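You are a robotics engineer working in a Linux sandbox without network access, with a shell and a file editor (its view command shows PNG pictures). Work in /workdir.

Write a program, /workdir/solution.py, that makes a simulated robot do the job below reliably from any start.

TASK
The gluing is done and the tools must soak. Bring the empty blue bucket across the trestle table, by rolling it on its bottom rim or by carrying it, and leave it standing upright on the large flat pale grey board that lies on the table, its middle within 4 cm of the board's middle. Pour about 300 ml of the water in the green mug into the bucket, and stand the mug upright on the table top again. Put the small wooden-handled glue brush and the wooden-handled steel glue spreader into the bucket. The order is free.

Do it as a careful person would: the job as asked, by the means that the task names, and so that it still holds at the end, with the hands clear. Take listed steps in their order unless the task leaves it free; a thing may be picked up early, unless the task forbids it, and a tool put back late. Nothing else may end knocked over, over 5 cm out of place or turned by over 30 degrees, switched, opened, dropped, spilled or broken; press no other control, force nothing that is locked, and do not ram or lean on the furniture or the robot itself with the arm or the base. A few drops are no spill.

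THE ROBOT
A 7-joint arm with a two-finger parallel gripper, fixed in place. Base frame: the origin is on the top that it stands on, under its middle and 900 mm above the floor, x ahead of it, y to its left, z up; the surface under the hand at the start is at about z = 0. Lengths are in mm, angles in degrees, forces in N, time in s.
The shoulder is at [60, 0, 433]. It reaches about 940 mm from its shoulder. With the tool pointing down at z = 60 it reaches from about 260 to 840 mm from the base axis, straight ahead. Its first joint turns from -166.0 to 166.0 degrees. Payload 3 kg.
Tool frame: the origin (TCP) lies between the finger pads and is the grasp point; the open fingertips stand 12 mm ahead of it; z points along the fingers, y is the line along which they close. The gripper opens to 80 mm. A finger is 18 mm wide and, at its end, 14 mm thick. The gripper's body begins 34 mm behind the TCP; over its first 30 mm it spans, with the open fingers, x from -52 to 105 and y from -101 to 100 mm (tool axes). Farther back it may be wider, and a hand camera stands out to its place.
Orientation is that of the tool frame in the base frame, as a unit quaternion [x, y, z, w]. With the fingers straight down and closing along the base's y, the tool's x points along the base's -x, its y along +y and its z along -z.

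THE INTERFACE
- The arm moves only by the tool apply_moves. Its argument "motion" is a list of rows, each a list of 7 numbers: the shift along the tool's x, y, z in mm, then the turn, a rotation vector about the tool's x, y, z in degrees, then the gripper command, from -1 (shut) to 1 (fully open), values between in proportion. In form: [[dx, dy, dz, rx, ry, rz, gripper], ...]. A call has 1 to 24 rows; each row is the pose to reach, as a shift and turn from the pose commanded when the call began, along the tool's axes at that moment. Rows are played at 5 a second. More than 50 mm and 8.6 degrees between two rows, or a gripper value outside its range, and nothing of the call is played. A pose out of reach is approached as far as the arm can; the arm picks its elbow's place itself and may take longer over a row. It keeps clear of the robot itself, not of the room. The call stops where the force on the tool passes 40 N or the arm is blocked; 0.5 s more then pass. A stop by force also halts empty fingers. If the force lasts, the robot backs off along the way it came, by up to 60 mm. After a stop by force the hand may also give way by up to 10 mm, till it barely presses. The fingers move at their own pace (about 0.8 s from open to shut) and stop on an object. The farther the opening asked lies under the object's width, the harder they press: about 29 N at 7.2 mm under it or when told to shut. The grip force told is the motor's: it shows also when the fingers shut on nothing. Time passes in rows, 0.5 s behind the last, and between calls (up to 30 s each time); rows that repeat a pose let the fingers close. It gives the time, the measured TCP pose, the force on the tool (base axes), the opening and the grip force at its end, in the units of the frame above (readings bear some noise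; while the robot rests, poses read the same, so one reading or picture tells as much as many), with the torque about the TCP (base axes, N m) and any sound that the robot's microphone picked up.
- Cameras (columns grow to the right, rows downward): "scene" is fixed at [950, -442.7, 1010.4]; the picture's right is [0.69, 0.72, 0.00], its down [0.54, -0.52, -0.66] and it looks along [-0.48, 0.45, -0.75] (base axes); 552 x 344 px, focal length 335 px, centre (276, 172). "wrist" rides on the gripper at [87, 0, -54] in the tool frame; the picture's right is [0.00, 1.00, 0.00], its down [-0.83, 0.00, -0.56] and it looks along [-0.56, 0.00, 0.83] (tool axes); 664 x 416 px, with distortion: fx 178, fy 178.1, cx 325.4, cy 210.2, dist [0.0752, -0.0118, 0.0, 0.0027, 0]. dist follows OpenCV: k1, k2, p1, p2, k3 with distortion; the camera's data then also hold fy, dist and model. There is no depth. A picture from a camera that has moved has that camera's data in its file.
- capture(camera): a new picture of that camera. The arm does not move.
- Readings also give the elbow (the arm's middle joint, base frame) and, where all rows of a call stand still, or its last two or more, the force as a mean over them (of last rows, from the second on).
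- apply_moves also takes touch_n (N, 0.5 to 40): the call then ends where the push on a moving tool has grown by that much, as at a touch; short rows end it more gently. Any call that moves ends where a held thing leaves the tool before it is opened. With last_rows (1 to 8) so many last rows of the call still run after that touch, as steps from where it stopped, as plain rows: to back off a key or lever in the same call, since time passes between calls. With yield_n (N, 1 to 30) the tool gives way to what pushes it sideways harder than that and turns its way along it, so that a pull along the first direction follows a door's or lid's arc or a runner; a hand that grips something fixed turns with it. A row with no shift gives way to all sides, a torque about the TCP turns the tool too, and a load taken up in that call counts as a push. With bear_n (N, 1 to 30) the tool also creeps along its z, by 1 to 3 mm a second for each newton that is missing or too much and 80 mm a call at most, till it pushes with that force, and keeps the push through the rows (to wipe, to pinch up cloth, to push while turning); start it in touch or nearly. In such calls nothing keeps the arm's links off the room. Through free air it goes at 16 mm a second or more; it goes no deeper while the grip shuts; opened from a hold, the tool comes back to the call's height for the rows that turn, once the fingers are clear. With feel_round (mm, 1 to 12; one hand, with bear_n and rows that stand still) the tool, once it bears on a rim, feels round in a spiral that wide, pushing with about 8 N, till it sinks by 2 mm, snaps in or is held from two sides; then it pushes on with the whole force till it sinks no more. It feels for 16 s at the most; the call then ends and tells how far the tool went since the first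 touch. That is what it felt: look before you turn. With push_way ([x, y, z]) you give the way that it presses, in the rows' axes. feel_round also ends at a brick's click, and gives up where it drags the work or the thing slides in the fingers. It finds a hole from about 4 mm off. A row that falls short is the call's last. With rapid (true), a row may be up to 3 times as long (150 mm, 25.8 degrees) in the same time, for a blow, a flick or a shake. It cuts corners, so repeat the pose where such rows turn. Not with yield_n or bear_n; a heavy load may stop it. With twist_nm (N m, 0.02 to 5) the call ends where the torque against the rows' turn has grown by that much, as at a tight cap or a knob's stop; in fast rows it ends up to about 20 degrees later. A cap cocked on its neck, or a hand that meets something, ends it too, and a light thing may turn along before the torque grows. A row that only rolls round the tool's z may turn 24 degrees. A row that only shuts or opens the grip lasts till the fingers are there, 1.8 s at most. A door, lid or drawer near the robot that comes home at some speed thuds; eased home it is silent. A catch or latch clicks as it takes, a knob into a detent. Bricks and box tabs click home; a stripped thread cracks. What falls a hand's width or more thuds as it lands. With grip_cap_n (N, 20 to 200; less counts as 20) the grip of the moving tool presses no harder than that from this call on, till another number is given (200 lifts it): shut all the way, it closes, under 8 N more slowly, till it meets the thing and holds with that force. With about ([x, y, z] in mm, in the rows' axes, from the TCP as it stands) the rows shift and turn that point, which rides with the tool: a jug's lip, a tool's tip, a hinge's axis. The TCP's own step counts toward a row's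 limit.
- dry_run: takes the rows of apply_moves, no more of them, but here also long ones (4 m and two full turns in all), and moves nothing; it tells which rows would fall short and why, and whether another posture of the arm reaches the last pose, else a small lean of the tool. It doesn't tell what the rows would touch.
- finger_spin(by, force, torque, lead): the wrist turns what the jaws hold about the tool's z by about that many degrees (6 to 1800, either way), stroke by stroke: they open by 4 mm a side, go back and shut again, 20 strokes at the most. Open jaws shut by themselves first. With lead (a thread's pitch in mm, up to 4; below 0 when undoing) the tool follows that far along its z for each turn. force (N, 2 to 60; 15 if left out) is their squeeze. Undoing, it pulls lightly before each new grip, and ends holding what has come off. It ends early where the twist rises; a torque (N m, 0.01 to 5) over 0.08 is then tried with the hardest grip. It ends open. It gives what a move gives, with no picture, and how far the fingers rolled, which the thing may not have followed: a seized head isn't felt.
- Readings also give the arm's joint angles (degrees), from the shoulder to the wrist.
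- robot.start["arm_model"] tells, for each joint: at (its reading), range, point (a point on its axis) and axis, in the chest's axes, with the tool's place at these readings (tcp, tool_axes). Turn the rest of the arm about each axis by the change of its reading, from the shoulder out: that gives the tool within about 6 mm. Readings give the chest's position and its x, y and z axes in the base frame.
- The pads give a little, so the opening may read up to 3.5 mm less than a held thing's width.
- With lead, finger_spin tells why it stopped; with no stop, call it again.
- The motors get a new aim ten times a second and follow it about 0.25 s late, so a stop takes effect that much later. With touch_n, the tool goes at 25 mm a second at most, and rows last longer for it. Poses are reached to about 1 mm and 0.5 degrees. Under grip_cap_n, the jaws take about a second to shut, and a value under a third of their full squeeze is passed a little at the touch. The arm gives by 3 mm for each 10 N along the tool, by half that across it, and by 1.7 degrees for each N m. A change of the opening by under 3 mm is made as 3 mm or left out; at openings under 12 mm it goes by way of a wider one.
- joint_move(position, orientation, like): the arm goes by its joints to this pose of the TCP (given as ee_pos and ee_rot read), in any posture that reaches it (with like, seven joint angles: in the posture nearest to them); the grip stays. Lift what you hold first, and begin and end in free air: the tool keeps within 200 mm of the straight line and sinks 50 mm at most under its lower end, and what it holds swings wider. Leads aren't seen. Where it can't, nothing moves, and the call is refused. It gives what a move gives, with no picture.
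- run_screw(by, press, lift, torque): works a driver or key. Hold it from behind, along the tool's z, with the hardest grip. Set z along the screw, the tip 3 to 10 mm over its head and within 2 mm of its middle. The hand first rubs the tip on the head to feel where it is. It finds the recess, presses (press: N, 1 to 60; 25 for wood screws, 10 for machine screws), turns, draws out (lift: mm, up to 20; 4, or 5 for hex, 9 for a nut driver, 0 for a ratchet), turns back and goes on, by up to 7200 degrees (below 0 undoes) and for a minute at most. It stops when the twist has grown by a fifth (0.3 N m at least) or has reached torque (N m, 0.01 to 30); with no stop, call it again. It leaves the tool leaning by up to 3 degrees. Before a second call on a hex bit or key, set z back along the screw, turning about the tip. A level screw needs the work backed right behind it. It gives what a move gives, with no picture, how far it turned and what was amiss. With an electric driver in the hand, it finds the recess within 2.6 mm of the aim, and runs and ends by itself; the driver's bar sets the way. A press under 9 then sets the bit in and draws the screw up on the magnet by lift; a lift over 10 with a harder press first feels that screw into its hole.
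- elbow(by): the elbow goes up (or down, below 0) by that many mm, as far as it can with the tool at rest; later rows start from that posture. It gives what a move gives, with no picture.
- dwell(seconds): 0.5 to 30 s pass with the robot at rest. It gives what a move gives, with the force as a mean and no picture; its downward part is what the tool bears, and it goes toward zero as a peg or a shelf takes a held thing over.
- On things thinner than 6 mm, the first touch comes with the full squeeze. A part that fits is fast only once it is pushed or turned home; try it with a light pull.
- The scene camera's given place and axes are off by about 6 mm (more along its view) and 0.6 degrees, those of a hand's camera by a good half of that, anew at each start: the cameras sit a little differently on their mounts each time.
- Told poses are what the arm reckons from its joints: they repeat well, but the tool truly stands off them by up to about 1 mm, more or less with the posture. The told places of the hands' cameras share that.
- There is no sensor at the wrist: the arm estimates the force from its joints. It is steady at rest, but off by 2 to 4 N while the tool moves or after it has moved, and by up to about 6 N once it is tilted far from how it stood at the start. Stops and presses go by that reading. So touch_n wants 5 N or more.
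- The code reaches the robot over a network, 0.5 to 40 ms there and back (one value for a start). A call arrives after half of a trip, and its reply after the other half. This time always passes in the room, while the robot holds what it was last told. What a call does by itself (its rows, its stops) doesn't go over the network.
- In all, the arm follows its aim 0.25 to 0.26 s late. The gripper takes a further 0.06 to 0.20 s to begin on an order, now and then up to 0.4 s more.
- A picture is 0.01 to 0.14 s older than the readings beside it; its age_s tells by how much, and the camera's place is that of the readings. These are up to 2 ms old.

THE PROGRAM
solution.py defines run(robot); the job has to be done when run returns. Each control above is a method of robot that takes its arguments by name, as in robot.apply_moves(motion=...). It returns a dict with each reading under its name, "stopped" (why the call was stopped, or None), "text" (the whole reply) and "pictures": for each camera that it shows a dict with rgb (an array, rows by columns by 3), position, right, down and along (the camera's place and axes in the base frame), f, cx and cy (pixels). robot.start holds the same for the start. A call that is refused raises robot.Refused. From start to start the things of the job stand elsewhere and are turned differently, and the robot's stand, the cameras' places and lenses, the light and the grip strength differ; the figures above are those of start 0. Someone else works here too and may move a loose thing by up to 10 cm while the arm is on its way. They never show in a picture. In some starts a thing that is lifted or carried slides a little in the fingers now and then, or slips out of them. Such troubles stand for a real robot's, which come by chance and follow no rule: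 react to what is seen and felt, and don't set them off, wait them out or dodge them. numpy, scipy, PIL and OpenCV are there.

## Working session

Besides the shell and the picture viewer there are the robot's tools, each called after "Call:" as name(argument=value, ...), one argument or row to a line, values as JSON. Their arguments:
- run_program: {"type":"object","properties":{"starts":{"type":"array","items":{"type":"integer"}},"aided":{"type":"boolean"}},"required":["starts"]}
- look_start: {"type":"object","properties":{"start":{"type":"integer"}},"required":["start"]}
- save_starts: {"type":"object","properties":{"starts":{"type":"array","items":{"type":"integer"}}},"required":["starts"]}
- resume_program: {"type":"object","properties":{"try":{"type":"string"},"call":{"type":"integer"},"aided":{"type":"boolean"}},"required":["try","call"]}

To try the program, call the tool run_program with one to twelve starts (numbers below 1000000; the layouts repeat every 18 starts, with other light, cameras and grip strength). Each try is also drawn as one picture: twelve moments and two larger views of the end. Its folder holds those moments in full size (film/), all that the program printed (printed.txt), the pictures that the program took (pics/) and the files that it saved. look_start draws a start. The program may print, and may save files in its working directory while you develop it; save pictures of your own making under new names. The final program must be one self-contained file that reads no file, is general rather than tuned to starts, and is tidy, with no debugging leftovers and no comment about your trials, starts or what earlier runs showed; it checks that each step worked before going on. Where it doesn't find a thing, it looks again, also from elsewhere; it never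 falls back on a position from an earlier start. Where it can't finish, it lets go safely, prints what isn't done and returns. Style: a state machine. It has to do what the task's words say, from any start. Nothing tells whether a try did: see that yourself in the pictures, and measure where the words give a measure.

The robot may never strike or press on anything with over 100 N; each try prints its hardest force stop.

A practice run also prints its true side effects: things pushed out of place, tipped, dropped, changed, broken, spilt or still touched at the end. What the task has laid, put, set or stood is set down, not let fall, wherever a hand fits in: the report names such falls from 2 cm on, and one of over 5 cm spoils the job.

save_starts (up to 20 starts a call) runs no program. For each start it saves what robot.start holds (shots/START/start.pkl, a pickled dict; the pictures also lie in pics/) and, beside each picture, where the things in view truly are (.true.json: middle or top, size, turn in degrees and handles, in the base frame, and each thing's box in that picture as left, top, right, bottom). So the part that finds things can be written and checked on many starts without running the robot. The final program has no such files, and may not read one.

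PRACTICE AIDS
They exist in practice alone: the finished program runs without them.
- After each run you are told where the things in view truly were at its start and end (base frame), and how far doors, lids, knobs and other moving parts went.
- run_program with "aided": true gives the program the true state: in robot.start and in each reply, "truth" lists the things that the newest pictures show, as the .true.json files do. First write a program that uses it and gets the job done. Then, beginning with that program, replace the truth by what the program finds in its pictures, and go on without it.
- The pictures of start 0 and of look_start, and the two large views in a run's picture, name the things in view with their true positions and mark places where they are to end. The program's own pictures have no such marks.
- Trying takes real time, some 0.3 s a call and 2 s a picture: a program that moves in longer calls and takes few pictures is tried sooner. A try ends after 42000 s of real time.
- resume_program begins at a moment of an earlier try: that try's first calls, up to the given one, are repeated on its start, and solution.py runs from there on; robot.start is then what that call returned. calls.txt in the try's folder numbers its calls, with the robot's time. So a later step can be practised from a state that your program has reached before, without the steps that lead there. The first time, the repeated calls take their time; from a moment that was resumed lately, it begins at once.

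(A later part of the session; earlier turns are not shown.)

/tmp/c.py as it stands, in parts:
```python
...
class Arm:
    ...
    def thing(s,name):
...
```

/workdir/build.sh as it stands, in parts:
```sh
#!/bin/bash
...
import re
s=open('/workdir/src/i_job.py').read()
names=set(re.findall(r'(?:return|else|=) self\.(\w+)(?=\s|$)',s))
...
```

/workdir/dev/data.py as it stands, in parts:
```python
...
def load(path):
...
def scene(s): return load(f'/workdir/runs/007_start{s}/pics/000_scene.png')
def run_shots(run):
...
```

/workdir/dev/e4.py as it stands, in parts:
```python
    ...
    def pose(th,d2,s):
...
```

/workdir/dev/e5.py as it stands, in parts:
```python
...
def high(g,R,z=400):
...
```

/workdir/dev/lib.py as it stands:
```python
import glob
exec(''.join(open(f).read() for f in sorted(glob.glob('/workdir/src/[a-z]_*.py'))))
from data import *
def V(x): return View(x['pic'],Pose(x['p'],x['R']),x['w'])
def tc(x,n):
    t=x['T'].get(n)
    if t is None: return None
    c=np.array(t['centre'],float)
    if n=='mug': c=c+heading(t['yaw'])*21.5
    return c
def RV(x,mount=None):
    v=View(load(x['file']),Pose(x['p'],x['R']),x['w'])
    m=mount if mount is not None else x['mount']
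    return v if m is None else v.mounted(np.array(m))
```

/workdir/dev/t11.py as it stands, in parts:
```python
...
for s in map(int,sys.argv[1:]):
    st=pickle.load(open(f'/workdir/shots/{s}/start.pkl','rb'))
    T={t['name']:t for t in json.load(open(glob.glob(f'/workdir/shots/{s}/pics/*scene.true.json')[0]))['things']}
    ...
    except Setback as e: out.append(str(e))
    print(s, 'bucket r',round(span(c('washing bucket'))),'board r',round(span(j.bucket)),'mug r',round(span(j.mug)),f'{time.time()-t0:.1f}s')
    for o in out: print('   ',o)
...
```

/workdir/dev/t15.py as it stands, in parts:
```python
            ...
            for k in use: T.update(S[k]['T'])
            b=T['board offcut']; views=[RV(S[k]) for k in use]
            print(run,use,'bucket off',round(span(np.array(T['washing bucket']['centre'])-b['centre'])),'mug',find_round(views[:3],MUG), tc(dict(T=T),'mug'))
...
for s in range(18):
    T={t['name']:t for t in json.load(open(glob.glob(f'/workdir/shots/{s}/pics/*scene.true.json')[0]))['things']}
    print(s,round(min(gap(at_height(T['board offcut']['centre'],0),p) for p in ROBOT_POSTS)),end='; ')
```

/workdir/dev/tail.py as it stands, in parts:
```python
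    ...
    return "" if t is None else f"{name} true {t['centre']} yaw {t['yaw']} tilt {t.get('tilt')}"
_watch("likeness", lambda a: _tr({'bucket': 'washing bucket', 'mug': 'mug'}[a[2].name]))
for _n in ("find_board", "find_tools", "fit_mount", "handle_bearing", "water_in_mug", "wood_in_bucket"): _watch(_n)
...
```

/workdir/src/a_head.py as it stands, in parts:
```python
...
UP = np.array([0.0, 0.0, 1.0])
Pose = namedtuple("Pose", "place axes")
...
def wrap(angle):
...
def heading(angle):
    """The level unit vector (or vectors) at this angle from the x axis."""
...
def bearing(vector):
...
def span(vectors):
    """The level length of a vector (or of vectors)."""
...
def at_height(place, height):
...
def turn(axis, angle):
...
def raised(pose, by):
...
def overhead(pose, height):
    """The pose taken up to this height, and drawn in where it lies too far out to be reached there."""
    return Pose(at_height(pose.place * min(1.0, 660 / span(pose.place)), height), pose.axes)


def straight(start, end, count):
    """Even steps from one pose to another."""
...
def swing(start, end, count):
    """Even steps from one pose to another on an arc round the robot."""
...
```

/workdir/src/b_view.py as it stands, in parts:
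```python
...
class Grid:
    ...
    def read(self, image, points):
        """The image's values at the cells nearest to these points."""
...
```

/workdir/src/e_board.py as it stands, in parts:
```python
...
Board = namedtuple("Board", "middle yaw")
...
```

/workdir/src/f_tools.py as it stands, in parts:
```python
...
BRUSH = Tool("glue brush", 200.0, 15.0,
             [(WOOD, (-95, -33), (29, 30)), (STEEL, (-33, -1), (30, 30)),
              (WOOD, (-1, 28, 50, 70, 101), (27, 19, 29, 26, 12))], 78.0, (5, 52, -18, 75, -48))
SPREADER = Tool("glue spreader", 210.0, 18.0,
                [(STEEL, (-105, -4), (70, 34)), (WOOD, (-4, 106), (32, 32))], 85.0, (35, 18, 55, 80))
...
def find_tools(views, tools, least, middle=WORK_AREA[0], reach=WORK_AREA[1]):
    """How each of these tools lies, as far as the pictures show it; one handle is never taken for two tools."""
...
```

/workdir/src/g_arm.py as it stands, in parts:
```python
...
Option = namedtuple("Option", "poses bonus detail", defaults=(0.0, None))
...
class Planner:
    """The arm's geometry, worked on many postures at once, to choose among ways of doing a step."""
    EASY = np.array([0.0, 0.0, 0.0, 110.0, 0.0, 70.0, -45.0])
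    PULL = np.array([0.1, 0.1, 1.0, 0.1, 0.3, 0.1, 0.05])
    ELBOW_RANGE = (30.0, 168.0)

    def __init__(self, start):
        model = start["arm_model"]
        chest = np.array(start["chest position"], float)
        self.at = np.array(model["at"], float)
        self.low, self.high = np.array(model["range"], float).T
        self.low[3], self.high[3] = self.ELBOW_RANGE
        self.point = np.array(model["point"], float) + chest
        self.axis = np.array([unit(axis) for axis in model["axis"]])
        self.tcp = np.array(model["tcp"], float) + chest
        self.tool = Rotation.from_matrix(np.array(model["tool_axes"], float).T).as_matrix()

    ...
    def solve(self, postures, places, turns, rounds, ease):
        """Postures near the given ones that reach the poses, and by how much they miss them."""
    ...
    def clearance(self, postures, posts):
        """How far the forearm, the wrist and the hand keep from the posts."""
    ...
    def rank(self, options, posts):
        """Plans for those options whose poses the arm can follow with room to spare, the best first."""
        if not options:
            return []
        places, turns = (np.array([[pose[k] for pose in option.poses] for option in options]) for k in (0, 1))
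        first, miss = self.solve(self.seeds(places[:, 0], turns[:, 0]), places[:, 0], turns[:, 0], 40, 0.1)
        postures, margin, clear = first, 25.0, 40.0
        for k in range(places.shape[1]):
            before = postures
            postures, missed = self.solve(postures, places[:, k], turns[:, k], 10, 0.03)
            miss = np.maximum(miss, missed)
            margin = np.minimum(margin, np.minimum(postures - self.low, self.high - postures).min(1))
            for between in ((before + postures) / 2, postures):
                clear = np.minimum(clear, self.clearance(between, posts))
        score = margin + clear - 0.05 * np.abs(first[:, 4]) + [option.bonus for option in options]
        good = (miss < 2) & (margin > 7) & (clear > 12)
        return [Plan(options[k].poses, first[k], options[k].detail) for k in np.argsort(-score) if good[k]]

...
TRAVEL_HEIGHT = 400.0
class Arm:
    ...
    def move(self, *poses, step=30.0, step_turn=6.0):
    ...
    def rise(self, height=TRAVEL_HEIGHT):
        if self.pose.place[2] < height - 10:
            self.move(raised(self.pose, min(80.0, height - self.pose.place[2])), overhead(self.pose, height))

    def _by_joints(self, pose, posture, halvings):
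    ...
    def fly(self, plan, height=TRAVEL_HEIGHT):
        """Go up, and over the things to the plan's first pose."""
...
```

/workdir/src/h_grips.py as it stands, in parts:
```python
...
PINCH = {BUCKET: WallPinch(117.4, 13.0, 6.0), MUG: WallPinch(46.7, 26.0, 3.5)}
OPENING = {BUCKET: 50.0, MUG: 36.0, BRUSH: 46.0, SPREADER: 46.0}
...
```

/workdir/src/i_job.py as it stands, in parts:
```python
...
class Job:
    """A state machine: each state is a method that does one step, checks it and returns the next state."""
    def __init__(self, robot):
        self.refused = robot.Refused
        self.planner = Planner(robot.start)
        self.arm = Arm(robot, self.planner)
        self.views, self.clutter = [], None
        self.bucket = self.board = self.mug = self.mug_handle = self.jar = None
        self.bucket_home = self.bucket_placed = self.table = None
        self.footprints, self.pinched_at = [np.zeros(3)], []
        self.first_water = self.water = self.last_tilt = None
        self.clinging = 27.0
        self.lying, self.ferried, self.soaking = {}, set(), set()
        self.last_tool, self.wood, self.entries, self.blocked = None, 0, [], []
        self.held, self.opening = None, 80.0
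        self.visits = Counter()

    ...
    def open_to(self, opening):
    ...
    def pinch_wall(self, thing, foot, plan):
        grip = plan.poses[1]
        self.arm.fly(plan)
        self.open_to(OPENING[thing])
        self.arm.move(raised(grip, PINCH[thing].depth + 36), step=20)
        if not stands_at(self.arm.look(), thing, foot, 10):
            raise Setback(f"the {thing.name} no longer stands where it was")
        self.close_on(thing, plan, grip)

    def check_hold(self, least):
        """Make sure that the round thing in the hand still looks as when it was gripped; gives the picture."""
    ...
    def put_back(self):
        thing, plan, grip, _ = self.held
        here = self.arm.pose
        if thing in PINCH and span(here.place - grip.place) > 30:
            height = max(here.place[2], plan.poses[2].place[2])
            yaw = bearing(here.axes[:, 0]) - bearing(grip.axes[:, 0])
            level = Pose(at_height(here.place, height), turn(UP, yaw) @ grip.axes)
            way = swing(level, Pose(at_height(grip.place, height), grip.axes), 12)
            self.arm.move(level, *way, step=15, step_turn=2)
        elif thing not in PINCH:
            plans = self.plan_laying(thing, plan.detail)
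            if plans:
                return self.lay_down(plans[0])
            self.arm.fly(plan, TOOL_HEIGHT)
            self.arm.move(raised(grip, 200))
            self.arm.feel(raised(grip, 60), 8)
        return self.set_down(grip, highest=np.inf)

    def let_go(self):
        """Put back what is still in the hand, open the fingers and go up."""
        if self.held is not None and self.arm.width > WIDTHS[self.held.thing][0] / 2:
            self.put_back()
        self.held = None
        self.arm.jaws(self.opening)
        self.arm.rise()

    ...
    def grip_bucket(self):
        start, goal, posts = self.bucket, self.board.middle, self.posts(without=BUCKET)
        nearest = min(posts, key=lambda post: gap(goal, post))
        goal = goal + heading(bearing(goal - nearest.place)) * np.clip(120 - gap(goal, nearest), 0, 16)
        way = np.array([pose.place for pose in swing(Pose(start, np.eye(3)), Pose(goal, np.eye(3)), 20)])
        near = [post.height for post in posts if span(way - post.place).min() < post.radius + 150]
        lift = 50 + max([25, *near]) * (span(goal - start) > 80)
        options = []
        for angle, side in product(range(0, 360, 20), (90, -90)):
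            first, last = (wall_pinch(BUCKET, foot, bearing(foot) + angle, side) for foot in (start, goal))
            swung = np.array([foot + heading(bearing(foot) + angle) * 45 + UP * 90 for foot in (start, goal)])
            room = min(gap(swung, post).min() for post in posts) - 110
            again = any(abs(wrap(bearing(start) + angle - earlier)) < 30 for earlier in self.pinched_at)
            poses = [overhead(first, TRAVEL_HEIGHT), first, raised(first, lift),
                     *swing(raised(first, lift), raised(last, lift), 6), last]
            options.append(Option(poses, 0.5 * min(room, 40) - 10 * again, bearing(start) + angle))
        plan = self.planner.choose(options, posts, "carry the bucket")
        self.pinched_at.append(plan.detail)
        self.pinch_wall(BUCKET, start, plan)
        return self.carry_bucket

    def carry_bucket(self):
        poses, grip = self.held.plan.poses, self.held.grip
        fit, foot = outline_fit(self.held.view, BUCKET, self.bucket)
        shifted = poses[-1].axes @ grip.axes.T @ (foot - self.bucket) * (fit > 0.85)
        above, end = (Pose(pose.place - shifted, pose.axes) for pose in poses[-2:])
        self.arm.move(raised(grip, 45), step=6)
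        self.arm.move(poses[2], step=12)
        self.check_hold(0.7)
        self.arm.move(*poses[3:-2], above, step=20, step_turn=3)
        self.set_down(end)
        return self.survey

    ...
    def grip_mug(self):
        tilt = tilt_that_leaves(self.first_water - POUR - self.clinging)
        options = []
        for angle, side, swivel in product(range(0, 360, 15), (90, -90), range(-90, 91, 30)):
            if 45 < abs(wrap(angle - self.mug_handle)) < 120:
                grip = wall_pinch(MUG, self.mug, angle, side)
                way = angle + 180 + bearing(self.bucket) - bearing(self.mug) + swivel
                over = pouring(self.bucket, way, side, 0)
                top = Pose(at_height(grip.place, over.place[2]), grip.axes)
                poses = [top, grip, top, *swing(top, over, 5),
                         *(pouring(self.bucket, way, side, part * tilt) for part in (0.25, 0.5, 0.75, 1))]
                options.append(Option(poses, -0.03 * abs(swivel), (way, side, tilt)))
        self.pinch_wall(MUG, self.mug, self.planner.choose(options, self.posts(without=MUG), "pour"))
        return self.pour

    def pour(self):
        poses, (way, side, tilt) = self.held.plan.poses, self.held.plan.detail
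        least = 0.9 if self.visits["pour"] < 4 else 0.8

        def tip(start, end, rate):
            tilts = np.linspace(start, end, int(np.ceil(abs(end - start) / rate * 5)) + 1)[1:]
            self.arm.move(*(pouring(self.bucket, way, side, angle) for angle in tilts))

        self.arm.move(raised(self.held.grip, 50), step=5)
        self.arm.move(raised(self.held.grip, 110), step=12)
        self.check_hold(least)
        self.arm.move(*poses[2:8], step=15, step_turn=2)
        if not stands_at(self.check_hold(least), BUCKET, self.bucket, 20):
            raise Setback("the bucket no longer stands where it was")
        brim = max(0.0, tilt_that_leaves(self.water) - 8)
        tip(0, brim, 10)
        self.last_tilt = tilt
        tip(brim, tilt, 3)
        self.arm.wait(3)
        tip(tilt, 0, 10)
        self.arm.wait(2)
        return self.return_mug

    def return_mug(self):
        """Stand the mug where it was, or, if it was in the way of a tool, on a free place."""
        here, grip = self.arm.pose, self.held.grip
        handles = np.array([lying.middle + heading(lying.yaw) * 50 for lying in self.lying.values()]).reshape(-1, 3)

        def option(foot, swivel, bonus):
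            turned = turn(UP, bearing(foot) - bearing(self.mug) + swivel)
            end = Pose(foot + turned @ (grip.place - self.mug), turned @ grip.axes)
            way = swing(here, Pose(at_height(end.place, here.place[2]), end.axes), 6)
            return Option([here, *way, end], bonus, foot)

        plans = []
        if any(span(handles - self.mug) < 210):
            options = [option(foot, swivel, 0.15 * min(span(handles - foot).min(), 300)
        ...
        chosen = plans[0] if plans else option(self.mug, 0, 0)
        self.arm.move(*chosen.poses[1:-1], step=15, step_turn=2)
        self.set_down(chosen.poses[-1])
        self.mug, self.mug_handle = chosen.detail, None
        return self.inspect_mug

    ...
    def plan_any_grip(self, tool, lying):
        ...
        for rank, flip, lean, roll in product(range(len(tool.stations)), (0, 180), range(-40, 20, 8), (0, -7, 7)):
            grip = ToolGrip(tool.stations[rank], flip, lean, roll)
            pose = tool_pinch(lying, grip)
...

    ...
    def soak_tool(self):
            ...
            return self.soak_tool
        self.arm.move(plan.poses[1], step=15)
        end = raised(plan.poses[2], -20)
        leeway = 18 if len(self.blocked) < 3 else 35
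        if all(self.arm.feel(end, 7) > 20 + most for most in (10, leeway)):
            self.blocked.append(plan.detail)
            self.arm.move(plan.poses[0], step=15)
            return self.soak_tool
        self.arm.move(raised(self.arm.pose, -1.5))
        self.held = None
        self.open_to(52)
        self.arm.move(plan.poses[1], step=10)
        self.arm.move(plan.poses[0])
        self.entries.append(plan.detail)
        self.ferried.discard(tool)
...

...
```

```bash
cd /workdir && python3 - <<'P'
def sub(path, old, new):
    s=open(path).read()
    assert s.count(old)==1,(path,old,s.count(old))
    open(path,'w').write(s.replace(old,new))
f='src/g_arm.py'
sub(f,"    ELBOW_RANGE = (30.0, 168.0)\n","    STRAIGHT_ELBOW = 30.0\n")
sub(f,"        self.low[3], self.high[3] = self.ELBOW_RANGE\n","        self.low[3] = max(self.low[3], self.STRAIGHT_ELBOW)\n")
sub(f,'''        postures, margin, clear = first, 25.0, 40.0
        for k in range(places.shape[1]):
            before = postures
            postures, missed = self.solve(postures, places[:, k], turns[:, k], 10, 0.03)
            miss = np.maximum(miss, missed)
            margin = np.minimum(margin, np.minimum(postures - self.low, self.high - postures).min(1))
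            for between in ((before + postures) / 2, postures):
                clear = np.minimum(clear, self.clearance(between, posts))
''','''        postures, margin, clear = first, 25.0, 40.0
        for step in range(2 * places.shape[1] - 1):
            ends = [step // 2, (step + 1) // 2]
            between = Rotation.from_matrix(turns[:, ends].mean(1)).as_matrix()
            postures, missed = self.solve(postures, places[:, ends].mean(1), between, 8, 0.03)
            miss = np.maximum(miss, missed)
            margin = np.minimum(margin, np.minimum(postures - self.low, self.high - postures).min(1))
            clear = np.minimum(clear, self.clearance(postures, posts))
''')
P
python3 -c "import scipy; print(scipy.__version__)"; cd dev; cat > t22.py <<'P'
from lib import *
import pickle, sys, time
class FakeRobot:
    class Refused(Exception): pass
def q4max(pl,plan):
    q=plan.posture[None]; m=0
    for a,b in zip(plan.poses,plan.poses[1:]):
        for p in straight(a,b,6):
            q,_=pl.solve(q,p.place[None],p.axes[None],8,0.03); m=max(m,q[0,3])
    return round(m)
for s in range(18):
    st=pickle.load(open(f'/workdir/shots/{s}/start.pkl','rb'))
    T={t['name']:t for t in json.load(open(glob.glob(f'/workdir/shots/{s}/pics/*scene.true.json')[0]))['things']}
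    r=FakeRobot(); r.start=st
    j=Job(r); t0=time.time()
    c=lambda n: at_height(T[n]['centre'],0)
    j.bucket=c('washing bucket'); j.board=Board(at_height(c('board offcut'),8),T['board offcut']['yaw'])
    j.mug=c('mug')+heading(T['mug']['yaw'])*21.5; j.mug_handle=None
    out=[]
    def pw(thing,foot,plan): out.append((thing.name,q4max(j.planner,plan),round(span(plan.poses[1].place))))
    j.pinch_wall=pw
    try: j.grip_bucket()
    except Setback as e: out.append(str(e))
    j.bucket=j.board.middle; j.mug_handle=T['mug']['yaw']+180; j.first_water=400
    try: j.grip_mug()
    except Setback as e: out.append(str(e))
    print(s,'mug r',round(span(j.mug)),'handle',round(wrap(j.mug_handle-bearing(j.mug))),out,f'{time.time()-t0:.1f}s')
P
python3 t22.py
```

```text
1.16.1
0 mug r 405 handle -152 [('bucket', 127, 585), ('mug', 157, 444)] 0.7s
1 mug r 477 handle -117 [('bucket', 130, 575), ('mug', 146, 510)] 0.7s
2 mug r 583 handle 177 [('bucket', 142, 507), ('mug', 147, 607)] 0.7s
3 mug r 521 handle -96 [('bucket', 132, 632), ('mug', 150, 558)] 0.7s
4 mug r 349 handle 0 [('bucket', 119, 622), 'there is no safe way to pour'] 0.5s
5 mug r 477 handle -110 [('bucket', 112, 675), ('mug', 147, 521)] 0.7s
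6 mug r 380 handle 1 [('bucket', 118, 651), ('mug', 163, 411)] 0.7s
7 mug r 414 handle 148 [('bucket', 132, 653), ('mug', 155, 454)] 0.7s
8 mug r 333 handle 165 [('bucket', 132, 565), 'there is no safe way to pour'] 0.5s
9 mug r 432 handle -56 [('bucket', 117, 633), ('mug', 150, 478)] 0.7s
10 mug r 508 handle -3 [('bucket', 148, 482), ('mug', 150, 502)] 0.7s
11 mug r 449 handle -15 [('bucket', 135, 541), ('mug', 148, 486)] 0.7s
12 mug r 320 handle -36 [('bucket', 135, 544), 'there is no safe way to pour'] 0.5s
13 mug r 345 handle -83 [('bucket', 131, 546), ('mug', 166, 389)] 0.7s
14 mug r 489 handle -100 [('bucket', 141, 509), ('mug', 152, 527)] 0.7s
15 mug r 502 handle -154 [('bucket', 133, 551), ('mug', 150, 489)] 0.7s
16 mug r 429 handle 32 [('bucket', 126, 550), ('mug', 149, 472)] 0.7s
17 mug r 524 handle -173 [('bucket', 138, 551), ('mug', 156, 513)] 0.7s
```

```bash
cd /workdir && python3 - <<'P'
def sub(path, old, new):
    s=open(path).read()
    assert s.count(old)==1,(path,old,s.count(old))
    open(path,'w').write(s.replace(old,new))
f='src/a_head.py'
sub(f,'''    """The pose taken up to this height, and drawn in where it lies too far out to be reached there."""
    return Pose(at_height(pose.place * min(1.0, 660 / span(pose.place)), height), pose.axes)
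''','''    """The pose taken up to this height, and shifted out or in where the arm can't go straight up from it."""
    radius = span(pose.place)
    return Pose(at_height(pose.place * np.clip(radius, 430, 660) / radius, height), pose.axes)
''')
f='src/g_arm.py'
sub(f,"    STRAIGHT_ELBOW = 30.0\n","    ELBOW_RANGE = (30.0, 177.0)  # with the margin that all joints keep: never stretched, nearly folded at most\n")
sub(f,"        self.low[3] = max(self.low[3], self.STRAIGHT_ELBOW)\n","        self.low[3], self.high[3] = self.ELBOW_RANGE\n")
sub(f,"            self.move(raised(self.pose, min(80.0, height - self.pose.place[2])), overhead(self.pose, height))\n",
      "            self.move(raised(self.pose, np.clip(150 - self.pose.place[2], 5, 80)), overhead(self.pose, height))\n")
f='src/i_job.py'
sub(f,'''                top = Pose(at_height(grip.place, over.place[2]), grip.axes)
                poses = [top, grip, top, *swing(top, over, 5),
''','''                top = overhead(grip, over.place[2])
                poses = [top, raised(grip, 62), grip, raised(grip, 62), top, *swing(top, over, 5),
''')
sub(f,'''        grip = plan.poses[1]
        self.arm.fly(plan)
        self.open_to(OPENING[thing])
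        self.arm.move(raised(grip, PINCH[thing].depth + 36), step=20)
''','''        near, grip = plan.poses[1:3]
        self.arm.fly(plan)
        self.open_to(OPENING[thing])
        self.arm.move(near, step=20)
''')
sub(f,'''            poses = [overhead(first, TRAVEL_HEIGHT), first, raised(first, lift),
''','''            poses = [overhead(first, TRAVEL_HEIGHT), raised(first, 49), first, raised(first, lift),
''')
sub(f,'''        self.arm.move(poses[2], step=12)
        self.check_hold(0.7)
        self.arm.move(*poses[3:-2], above, step=20, step_turn=3)
''','''        self.arm.move(poses[3], step=12)
        self.check_hold(0.7)
        self.arm.move(*poses[4:-2], above, step=20, step_turn=3)
''')
sub(f,'''        self.arm.move(raised(self.held.grip, 50), step=5)
        self.arm.move(raised(self.held.grip, 110), step=12)
        self.check_hold(least)
        self.arm.move(*poses[2:8], step=15, step_turn=2)
''','''        self.arm.move(poses[3], step=5)
        self.check_hold(least)
        self.arm.move(*poses[4:10], step=15, step_turn=2)
''')
sub(f,'''            height = max(here.place[2], plan.poses[2].place[2])
            yaw = bearing(here.axes[:, 0]) - bearing(grip.axes[:, 0])
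            level = Pose(at_height(here.place, height), turn(UP, yaw) @ grip.axes)
            way = swing(level, Pose(at_height(grip.place, height), grip.axes), 12)
            self.arm.move(level, *way, step=15, step_turn=2)
''','''            height = max(here.place[2], plan.poses[4].place[2])
            yaw = bearing(here.axes[:, 0]) - bearing(grip.axes[:, 0])
            level = Pose(at_height(here.place, height), turn(UP, yaw) @ grip.axes)
            self.arm.move(level, *swing(level, overhead(grip, height), 12), step=15, step_turn=2)
''')
sub(f,'''            way = swing(here, Pose(at_height(end.place, here.place[2]), end.axes), 6)
            return Option([here, *way, end], bonus, foot)
''','''            return Option([here, *swing(here, overhead(end, here.place[2]), 6), raised(end, 65), end], bonus, foot)
''')
sub(f,"        self.arm.move(*chosen.poses[1:-1], step=15, step_turn=2)\n","        self.arm.move(*chosen.poses[1:-1], step=15, step_turn=2)\n")
sub(f,'''        """Put back what is still in the hand, open the fingers and go up."""
''','''        """Put back what is still in the hand, open the fingers and go up."""
        self.back_out()
''')
sub(f,'''    def let_go(self):''','''    def back_out(self):
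        """Leave the bucket, if the hand is in it."""
        way, self.way_out = self.way_out, []
        self.arm.move(*way, step=12)

    def let_go(self):''')
sub(f,"        self.held, self.opening = None, 80.0\n","        self.held, self.opening, self.way_out = None, 80.0, []\n")
sub(f,'''        self.arm.move(plan.poses[1], step=15)
        end = raised(plan.poses[2], -20)
''','''        self.way_out = plan.poses[:1]
        self.arm.move(plan.poses[1], step=15)
        end = raised(plan.poses[2], -20)
''')
sub(f,'''            self.arm.move(plan.poses[0], step=15)
            return self.soak_tool
''','''            self.back_out()
            return self.soak_tool
''')
sub(f,'''        self.arm.move(plan.poses[1], step=10)
        self.arm.move(plan.poses[0])
''','''        self.back_out()
''')
P
sed -i 's/plan.poses\[1\].place/plan.poses[2].place/' dev/t22.py; cd dev; python3 t22.py; python3 t11.py $(seq 0 17) | grep  "lowering\|glue" | cut -c1-110 | paste - - - | sed -E 's/ToolGrip//g; s/ +/ /g; s/glue //g' | cut -c1-260
```

```text
0 mug r 405 handle -152 [('bucket', 127, 585), ('mug', 157, 444)] 0.8s
1 mug r 477 handle -117 [('bucket', 130, 575), ('mug', 151, 500)] 0.8s
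2 mug r 583 handle 177 [('bucket', 142, 507), ('mug', 147, 607)] 0.8s
3 mug r 521 handle -96 [('bucket', 132, 632), ('mug', 151, 564)] 0.8s
4 mug r 349 handle 0 [('bucket', 119, 622), ('mug', 167, 381)] 0.8s
5 mug r 477 handle -110 [('bucket', 112, 675), ('mug', 147, 521)] 0.8s
6 mug r 380 handle 1 [('bucket', 118, 651), ('mug', 163, 411)] 0.8s
7 mug r 414 handle 148 [('bucket', 132, 653), ('mug', 155, 454)] 0.8s
8 mug r 333 handle 165 [('bucket', 132, 565), ('mug', 168, 366)] 0.8s
9 mug r 432 handle -56 [('bucket', 117, 633), ('mug', 151, 470)] 0.8s
10 mug r 508 handle -3 [('bucket', 148, 482), ('mug', 151, 490)] 0.8s
11 mug r 449 handle -15 [('bucket', 135, 541), ('mug', 151, 478)] 0.8s
12 mug r 320 handle -36 [('bucket', 135, 544), ('mug', 169, 362)] 0.8s
13 mug r 345 handle -83 [('bucket', 131, 546), ('mug', 165, 389)] 0.8s
14 mug r 489 handle -100 [('bucket', 141, 509), ('mug', 152, 519)] 0.8s
15 mug r 502 handle -154 [('bucket', 133, 551), ('mug', 150, 489)] 0.8s
16 mug r 429 handle 32 [('bucket', 126, 550), ('mug', 150, 466)] 0.8s
17 mug r 524 handle -173 [('bucket', 138, 551), ('mug', 156, 513)] 0.8s
 brush r 877 rel yaw -52 end grip False ferry 27 (station=5, flip=180, lean=-32, roll=7)	 spreader r 696 rel yaw -56 end grip False ferry 188 (station=35, flip=0, lean=0, roll=0)	 lowering yaws ok 19
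 brush r 811 rel yaw 89 end grip False ferry 147 (station=5, flip=0, lean=0, roll=0)	 spreader r 636 rel yaw 107 end grip False ferry 45 (station=18, flip=180, lean=-40, roll=0)	 lowering yaws ok 18
 brush r 864 rel yaw 140 end grip True ferry 83 (station=52, flip=180, lean=16, roll=0)	 spreader r 659 rel yaw 36 end grip False ferry 36 (station=80, flip=0, lean=-24, roll=0)	 lowering yaws ok 19
 brush r 796 rel yaw -64 end grip False ferry 151 (station=5, flip=180, lean=-8, roll=0)	 spreader r 679 rel yaw -60 end grip True ferry 152 (station=35, flip=180, lean=0, roll=0)	 lowering yaws ok 18
 brush r 843 rel yaw -33 end grip False ferry 81 (station=5, flip=180, lean=-24, roll=0)	 spreader r 619 rel yaw -150 end grip False ferry 96 (station=35, flip=180, lean=0, roll=0)	 lowering yaws ok 19
 brush r 821 rel yaw -77 end grip False ferry 125 (station=5, flip=180, lean=-8, roll=0)	 spreader r 658 rel yaw 99 end grip True ferry 186 (station=35, flip=180, lean=0, roll=0)	 lowering yaws ok 19
 brush r 812 rel yaw 145 end grip True ferry 156 (station=5, flip=180, lean=8, roll=0)	 spreader r 603 rel yaw -14 end grip True ferry 178 (station=35, flip=0, lean=0, roll=0)	 lowering yaws ok 19
 brush r 796 rel yaw 150 end grip True ferry 171 (station=5, flip=180, lean=0, roll=0)	 spreader r 651 rel yaw -54 end grip True ferry 192 (station=35, flip=0, lean=0, roll=0)	 lowering yaws ok 18
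 brush r 886 rel yaw 140 end grip True ferry 52 (station=52, flip=0, lean=-24, roll=0)	 spreader r 632 rel yaw -85 end grip True ferry 186 (station=35, flip=0, lean=0, roll=0)	 lowering yaws ok 20
 brush r 772 rel yaw -60 end grip False ferry 205 (station=5, flip=0, lean=0, roll=0)	 spreader r 593 rel yaw -63 end grip True ferry 153 (station=35, flip=0, lean=-40, roll=0)	 lowering yaws ok 19
 brush r 873 rel yaw -34 end grip False ferry 48 (station=5, flip=180, lean=-32, roll=0)	 spreader r 696 rel yaw -56 end grip False ferry 147 (station=35, flip=0, lean=0, roll=0)	 lowering yaws ok 19
 brush r 872 rel yaw 132 end grip True ferry 60 (station=52, flip=0, lean=-24, roll=0)	 spreader r 646 rel yaw -53 end grip True ferry 172 (station=35, flip=0, lean=0, roll=0)	 lowering yaws ok 18
 brush r 811 rel yaw -56 end grip False ferry 141 (station=5, flip=180, lean=-8, roll=0)	 spreader r 597 rel yaw -100 end grip True ferry 173 (station=35, flip=180, lean=0, roll=0)	 lowering yaws ok 19
 brush r 858 rel yaw 130 end grip True ferry 60 (station=52, flip=0, lean=-24, roll=0)	 spreader r 586 rel yaw -150 end grip False ferry 92 (station=35, flip=180, lean=0, roll=0)	 lowering yaws ok 20
 brush r 765 rel yaw -55 end grip False ferry 203 (station=5, flip=0, lean=0, roll=0)	 spreader r 651 rel yaw -54 end grip True ferry 184 (station=35, flip=0, lean=0, roll=0)	 lowering yaws ok 19
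 brush r 849 rel yaw -80 end grip False ferry 33 (station=5, flip=0, lean=8, roll=7)	 spreader r 650 rel yaw -73 end grip True ferry 150 (station=35, flip=180, lean=16, roll=0)	 lowering yaws ok 19
 brush r 852 rel yaw -73 end grip False ferry 14 (station=-18, flip=180, lean=-24, roll=7)	 spreader r 684 rel yaw -91 end grip True ferry 191 (station=35, flip=180, lean=0, roll=0)	 lowering yaws ok 18
 brush r 924 rel yaw -20 end grip False ferry 11 (station=-48, flip=180, lean=-32, roll=0)	 spreader r 687 rel yaw -149 end grip False ferry 50 (station=35, flip=180, lean=-32, roll=0)	 lowering yaws ok 17
```

```bash
cd /workdir && python3 - <<'P'
def sub(path, old, new):
    s=open(path).read()
    assert s.count(old)==1,(path,old,s.count(old))
    open(path,'w').write(s.replace(old,new))
sub('src/g_arm.py','''        if self.pose.place[2] < height - 10:
            self.move(raised(self.pose, np.clip(150 - self.pose.place[2], 5, 80)), overhead(self.pose, height))
''','''        place = self.pose.place
        if place[2] < height - 10:
            upright_to = height if span(place) > 430 else 160
            self.move(raised(self.pose, np.clip(upright_to - place[2], 5, 80)), overhead(self.pose, height))
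''')
P
./build.sh pour; cd dev; python3 - <<'P'
from lib import *
import time
for run,trio in (('010_start1',(9,10,11)),('010_start1',(1,2,3)),('010_start3',(13,14,15)),('010_start0',(47,48,49))):
    S=run_shots(run); t=time.time()
    print(find_tools([RV(S[k]) for k in trio],[BRUSH,SPREADER],0.45).values(),[S[trio[1]]['T'].get(n,{}).get('centre') for n in('glue spreader','glue brush')],time.time()-t)
P
```

```text
STATES = 'carry_bucket ferry_tool finish give_up grip_bucket grip_mug grip_tool inspect_board inspect_bucket inspect_mug locate_tools pour recover return_mug soak_tool survey'
dict_values([Lying(middle=array([797.87, 111.56,   0.  ]), yaw=np.float64(96.52)), Lying(middle=array([562.31, 288.87,   0.  ]), yaw=np.float64(133.48))]) [[566.0, 291.0, 9.0], [803.0, 115.0, 8.0]] 3.660881996154785
dict_values([Lying(middle=array([566.11, 293.55,   0.  ]), yaw=np.float64(133.96)), Lying(middle=array([803.83, 114.32,   0.  ]), yaw=np.float64(96.52))]) [[566.0, 291.0, 9.0], [803.0, 115.0, 8.0]] 3.6284143924713135
dict_values([Lying(middle=array([ 637.77, -229.56,    0.  ]), yaw=np.float64(281.2)), Lying(middle=array([ 635.83, -484.36,    0.  ]), yaw=np.float64(259.52))]) [[638.0, -231.0, 9.0], [633.0, -483.0, 8.0]] 3.811768054962158
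dict_values([Lying(middle=array([645.55, 255.63,   0.  ]), yaw=np.float64(325.52))]) [[649.0, 252.0, 9.0], [143.0, 475.0, 39.0]] 3.5845794677734375
```

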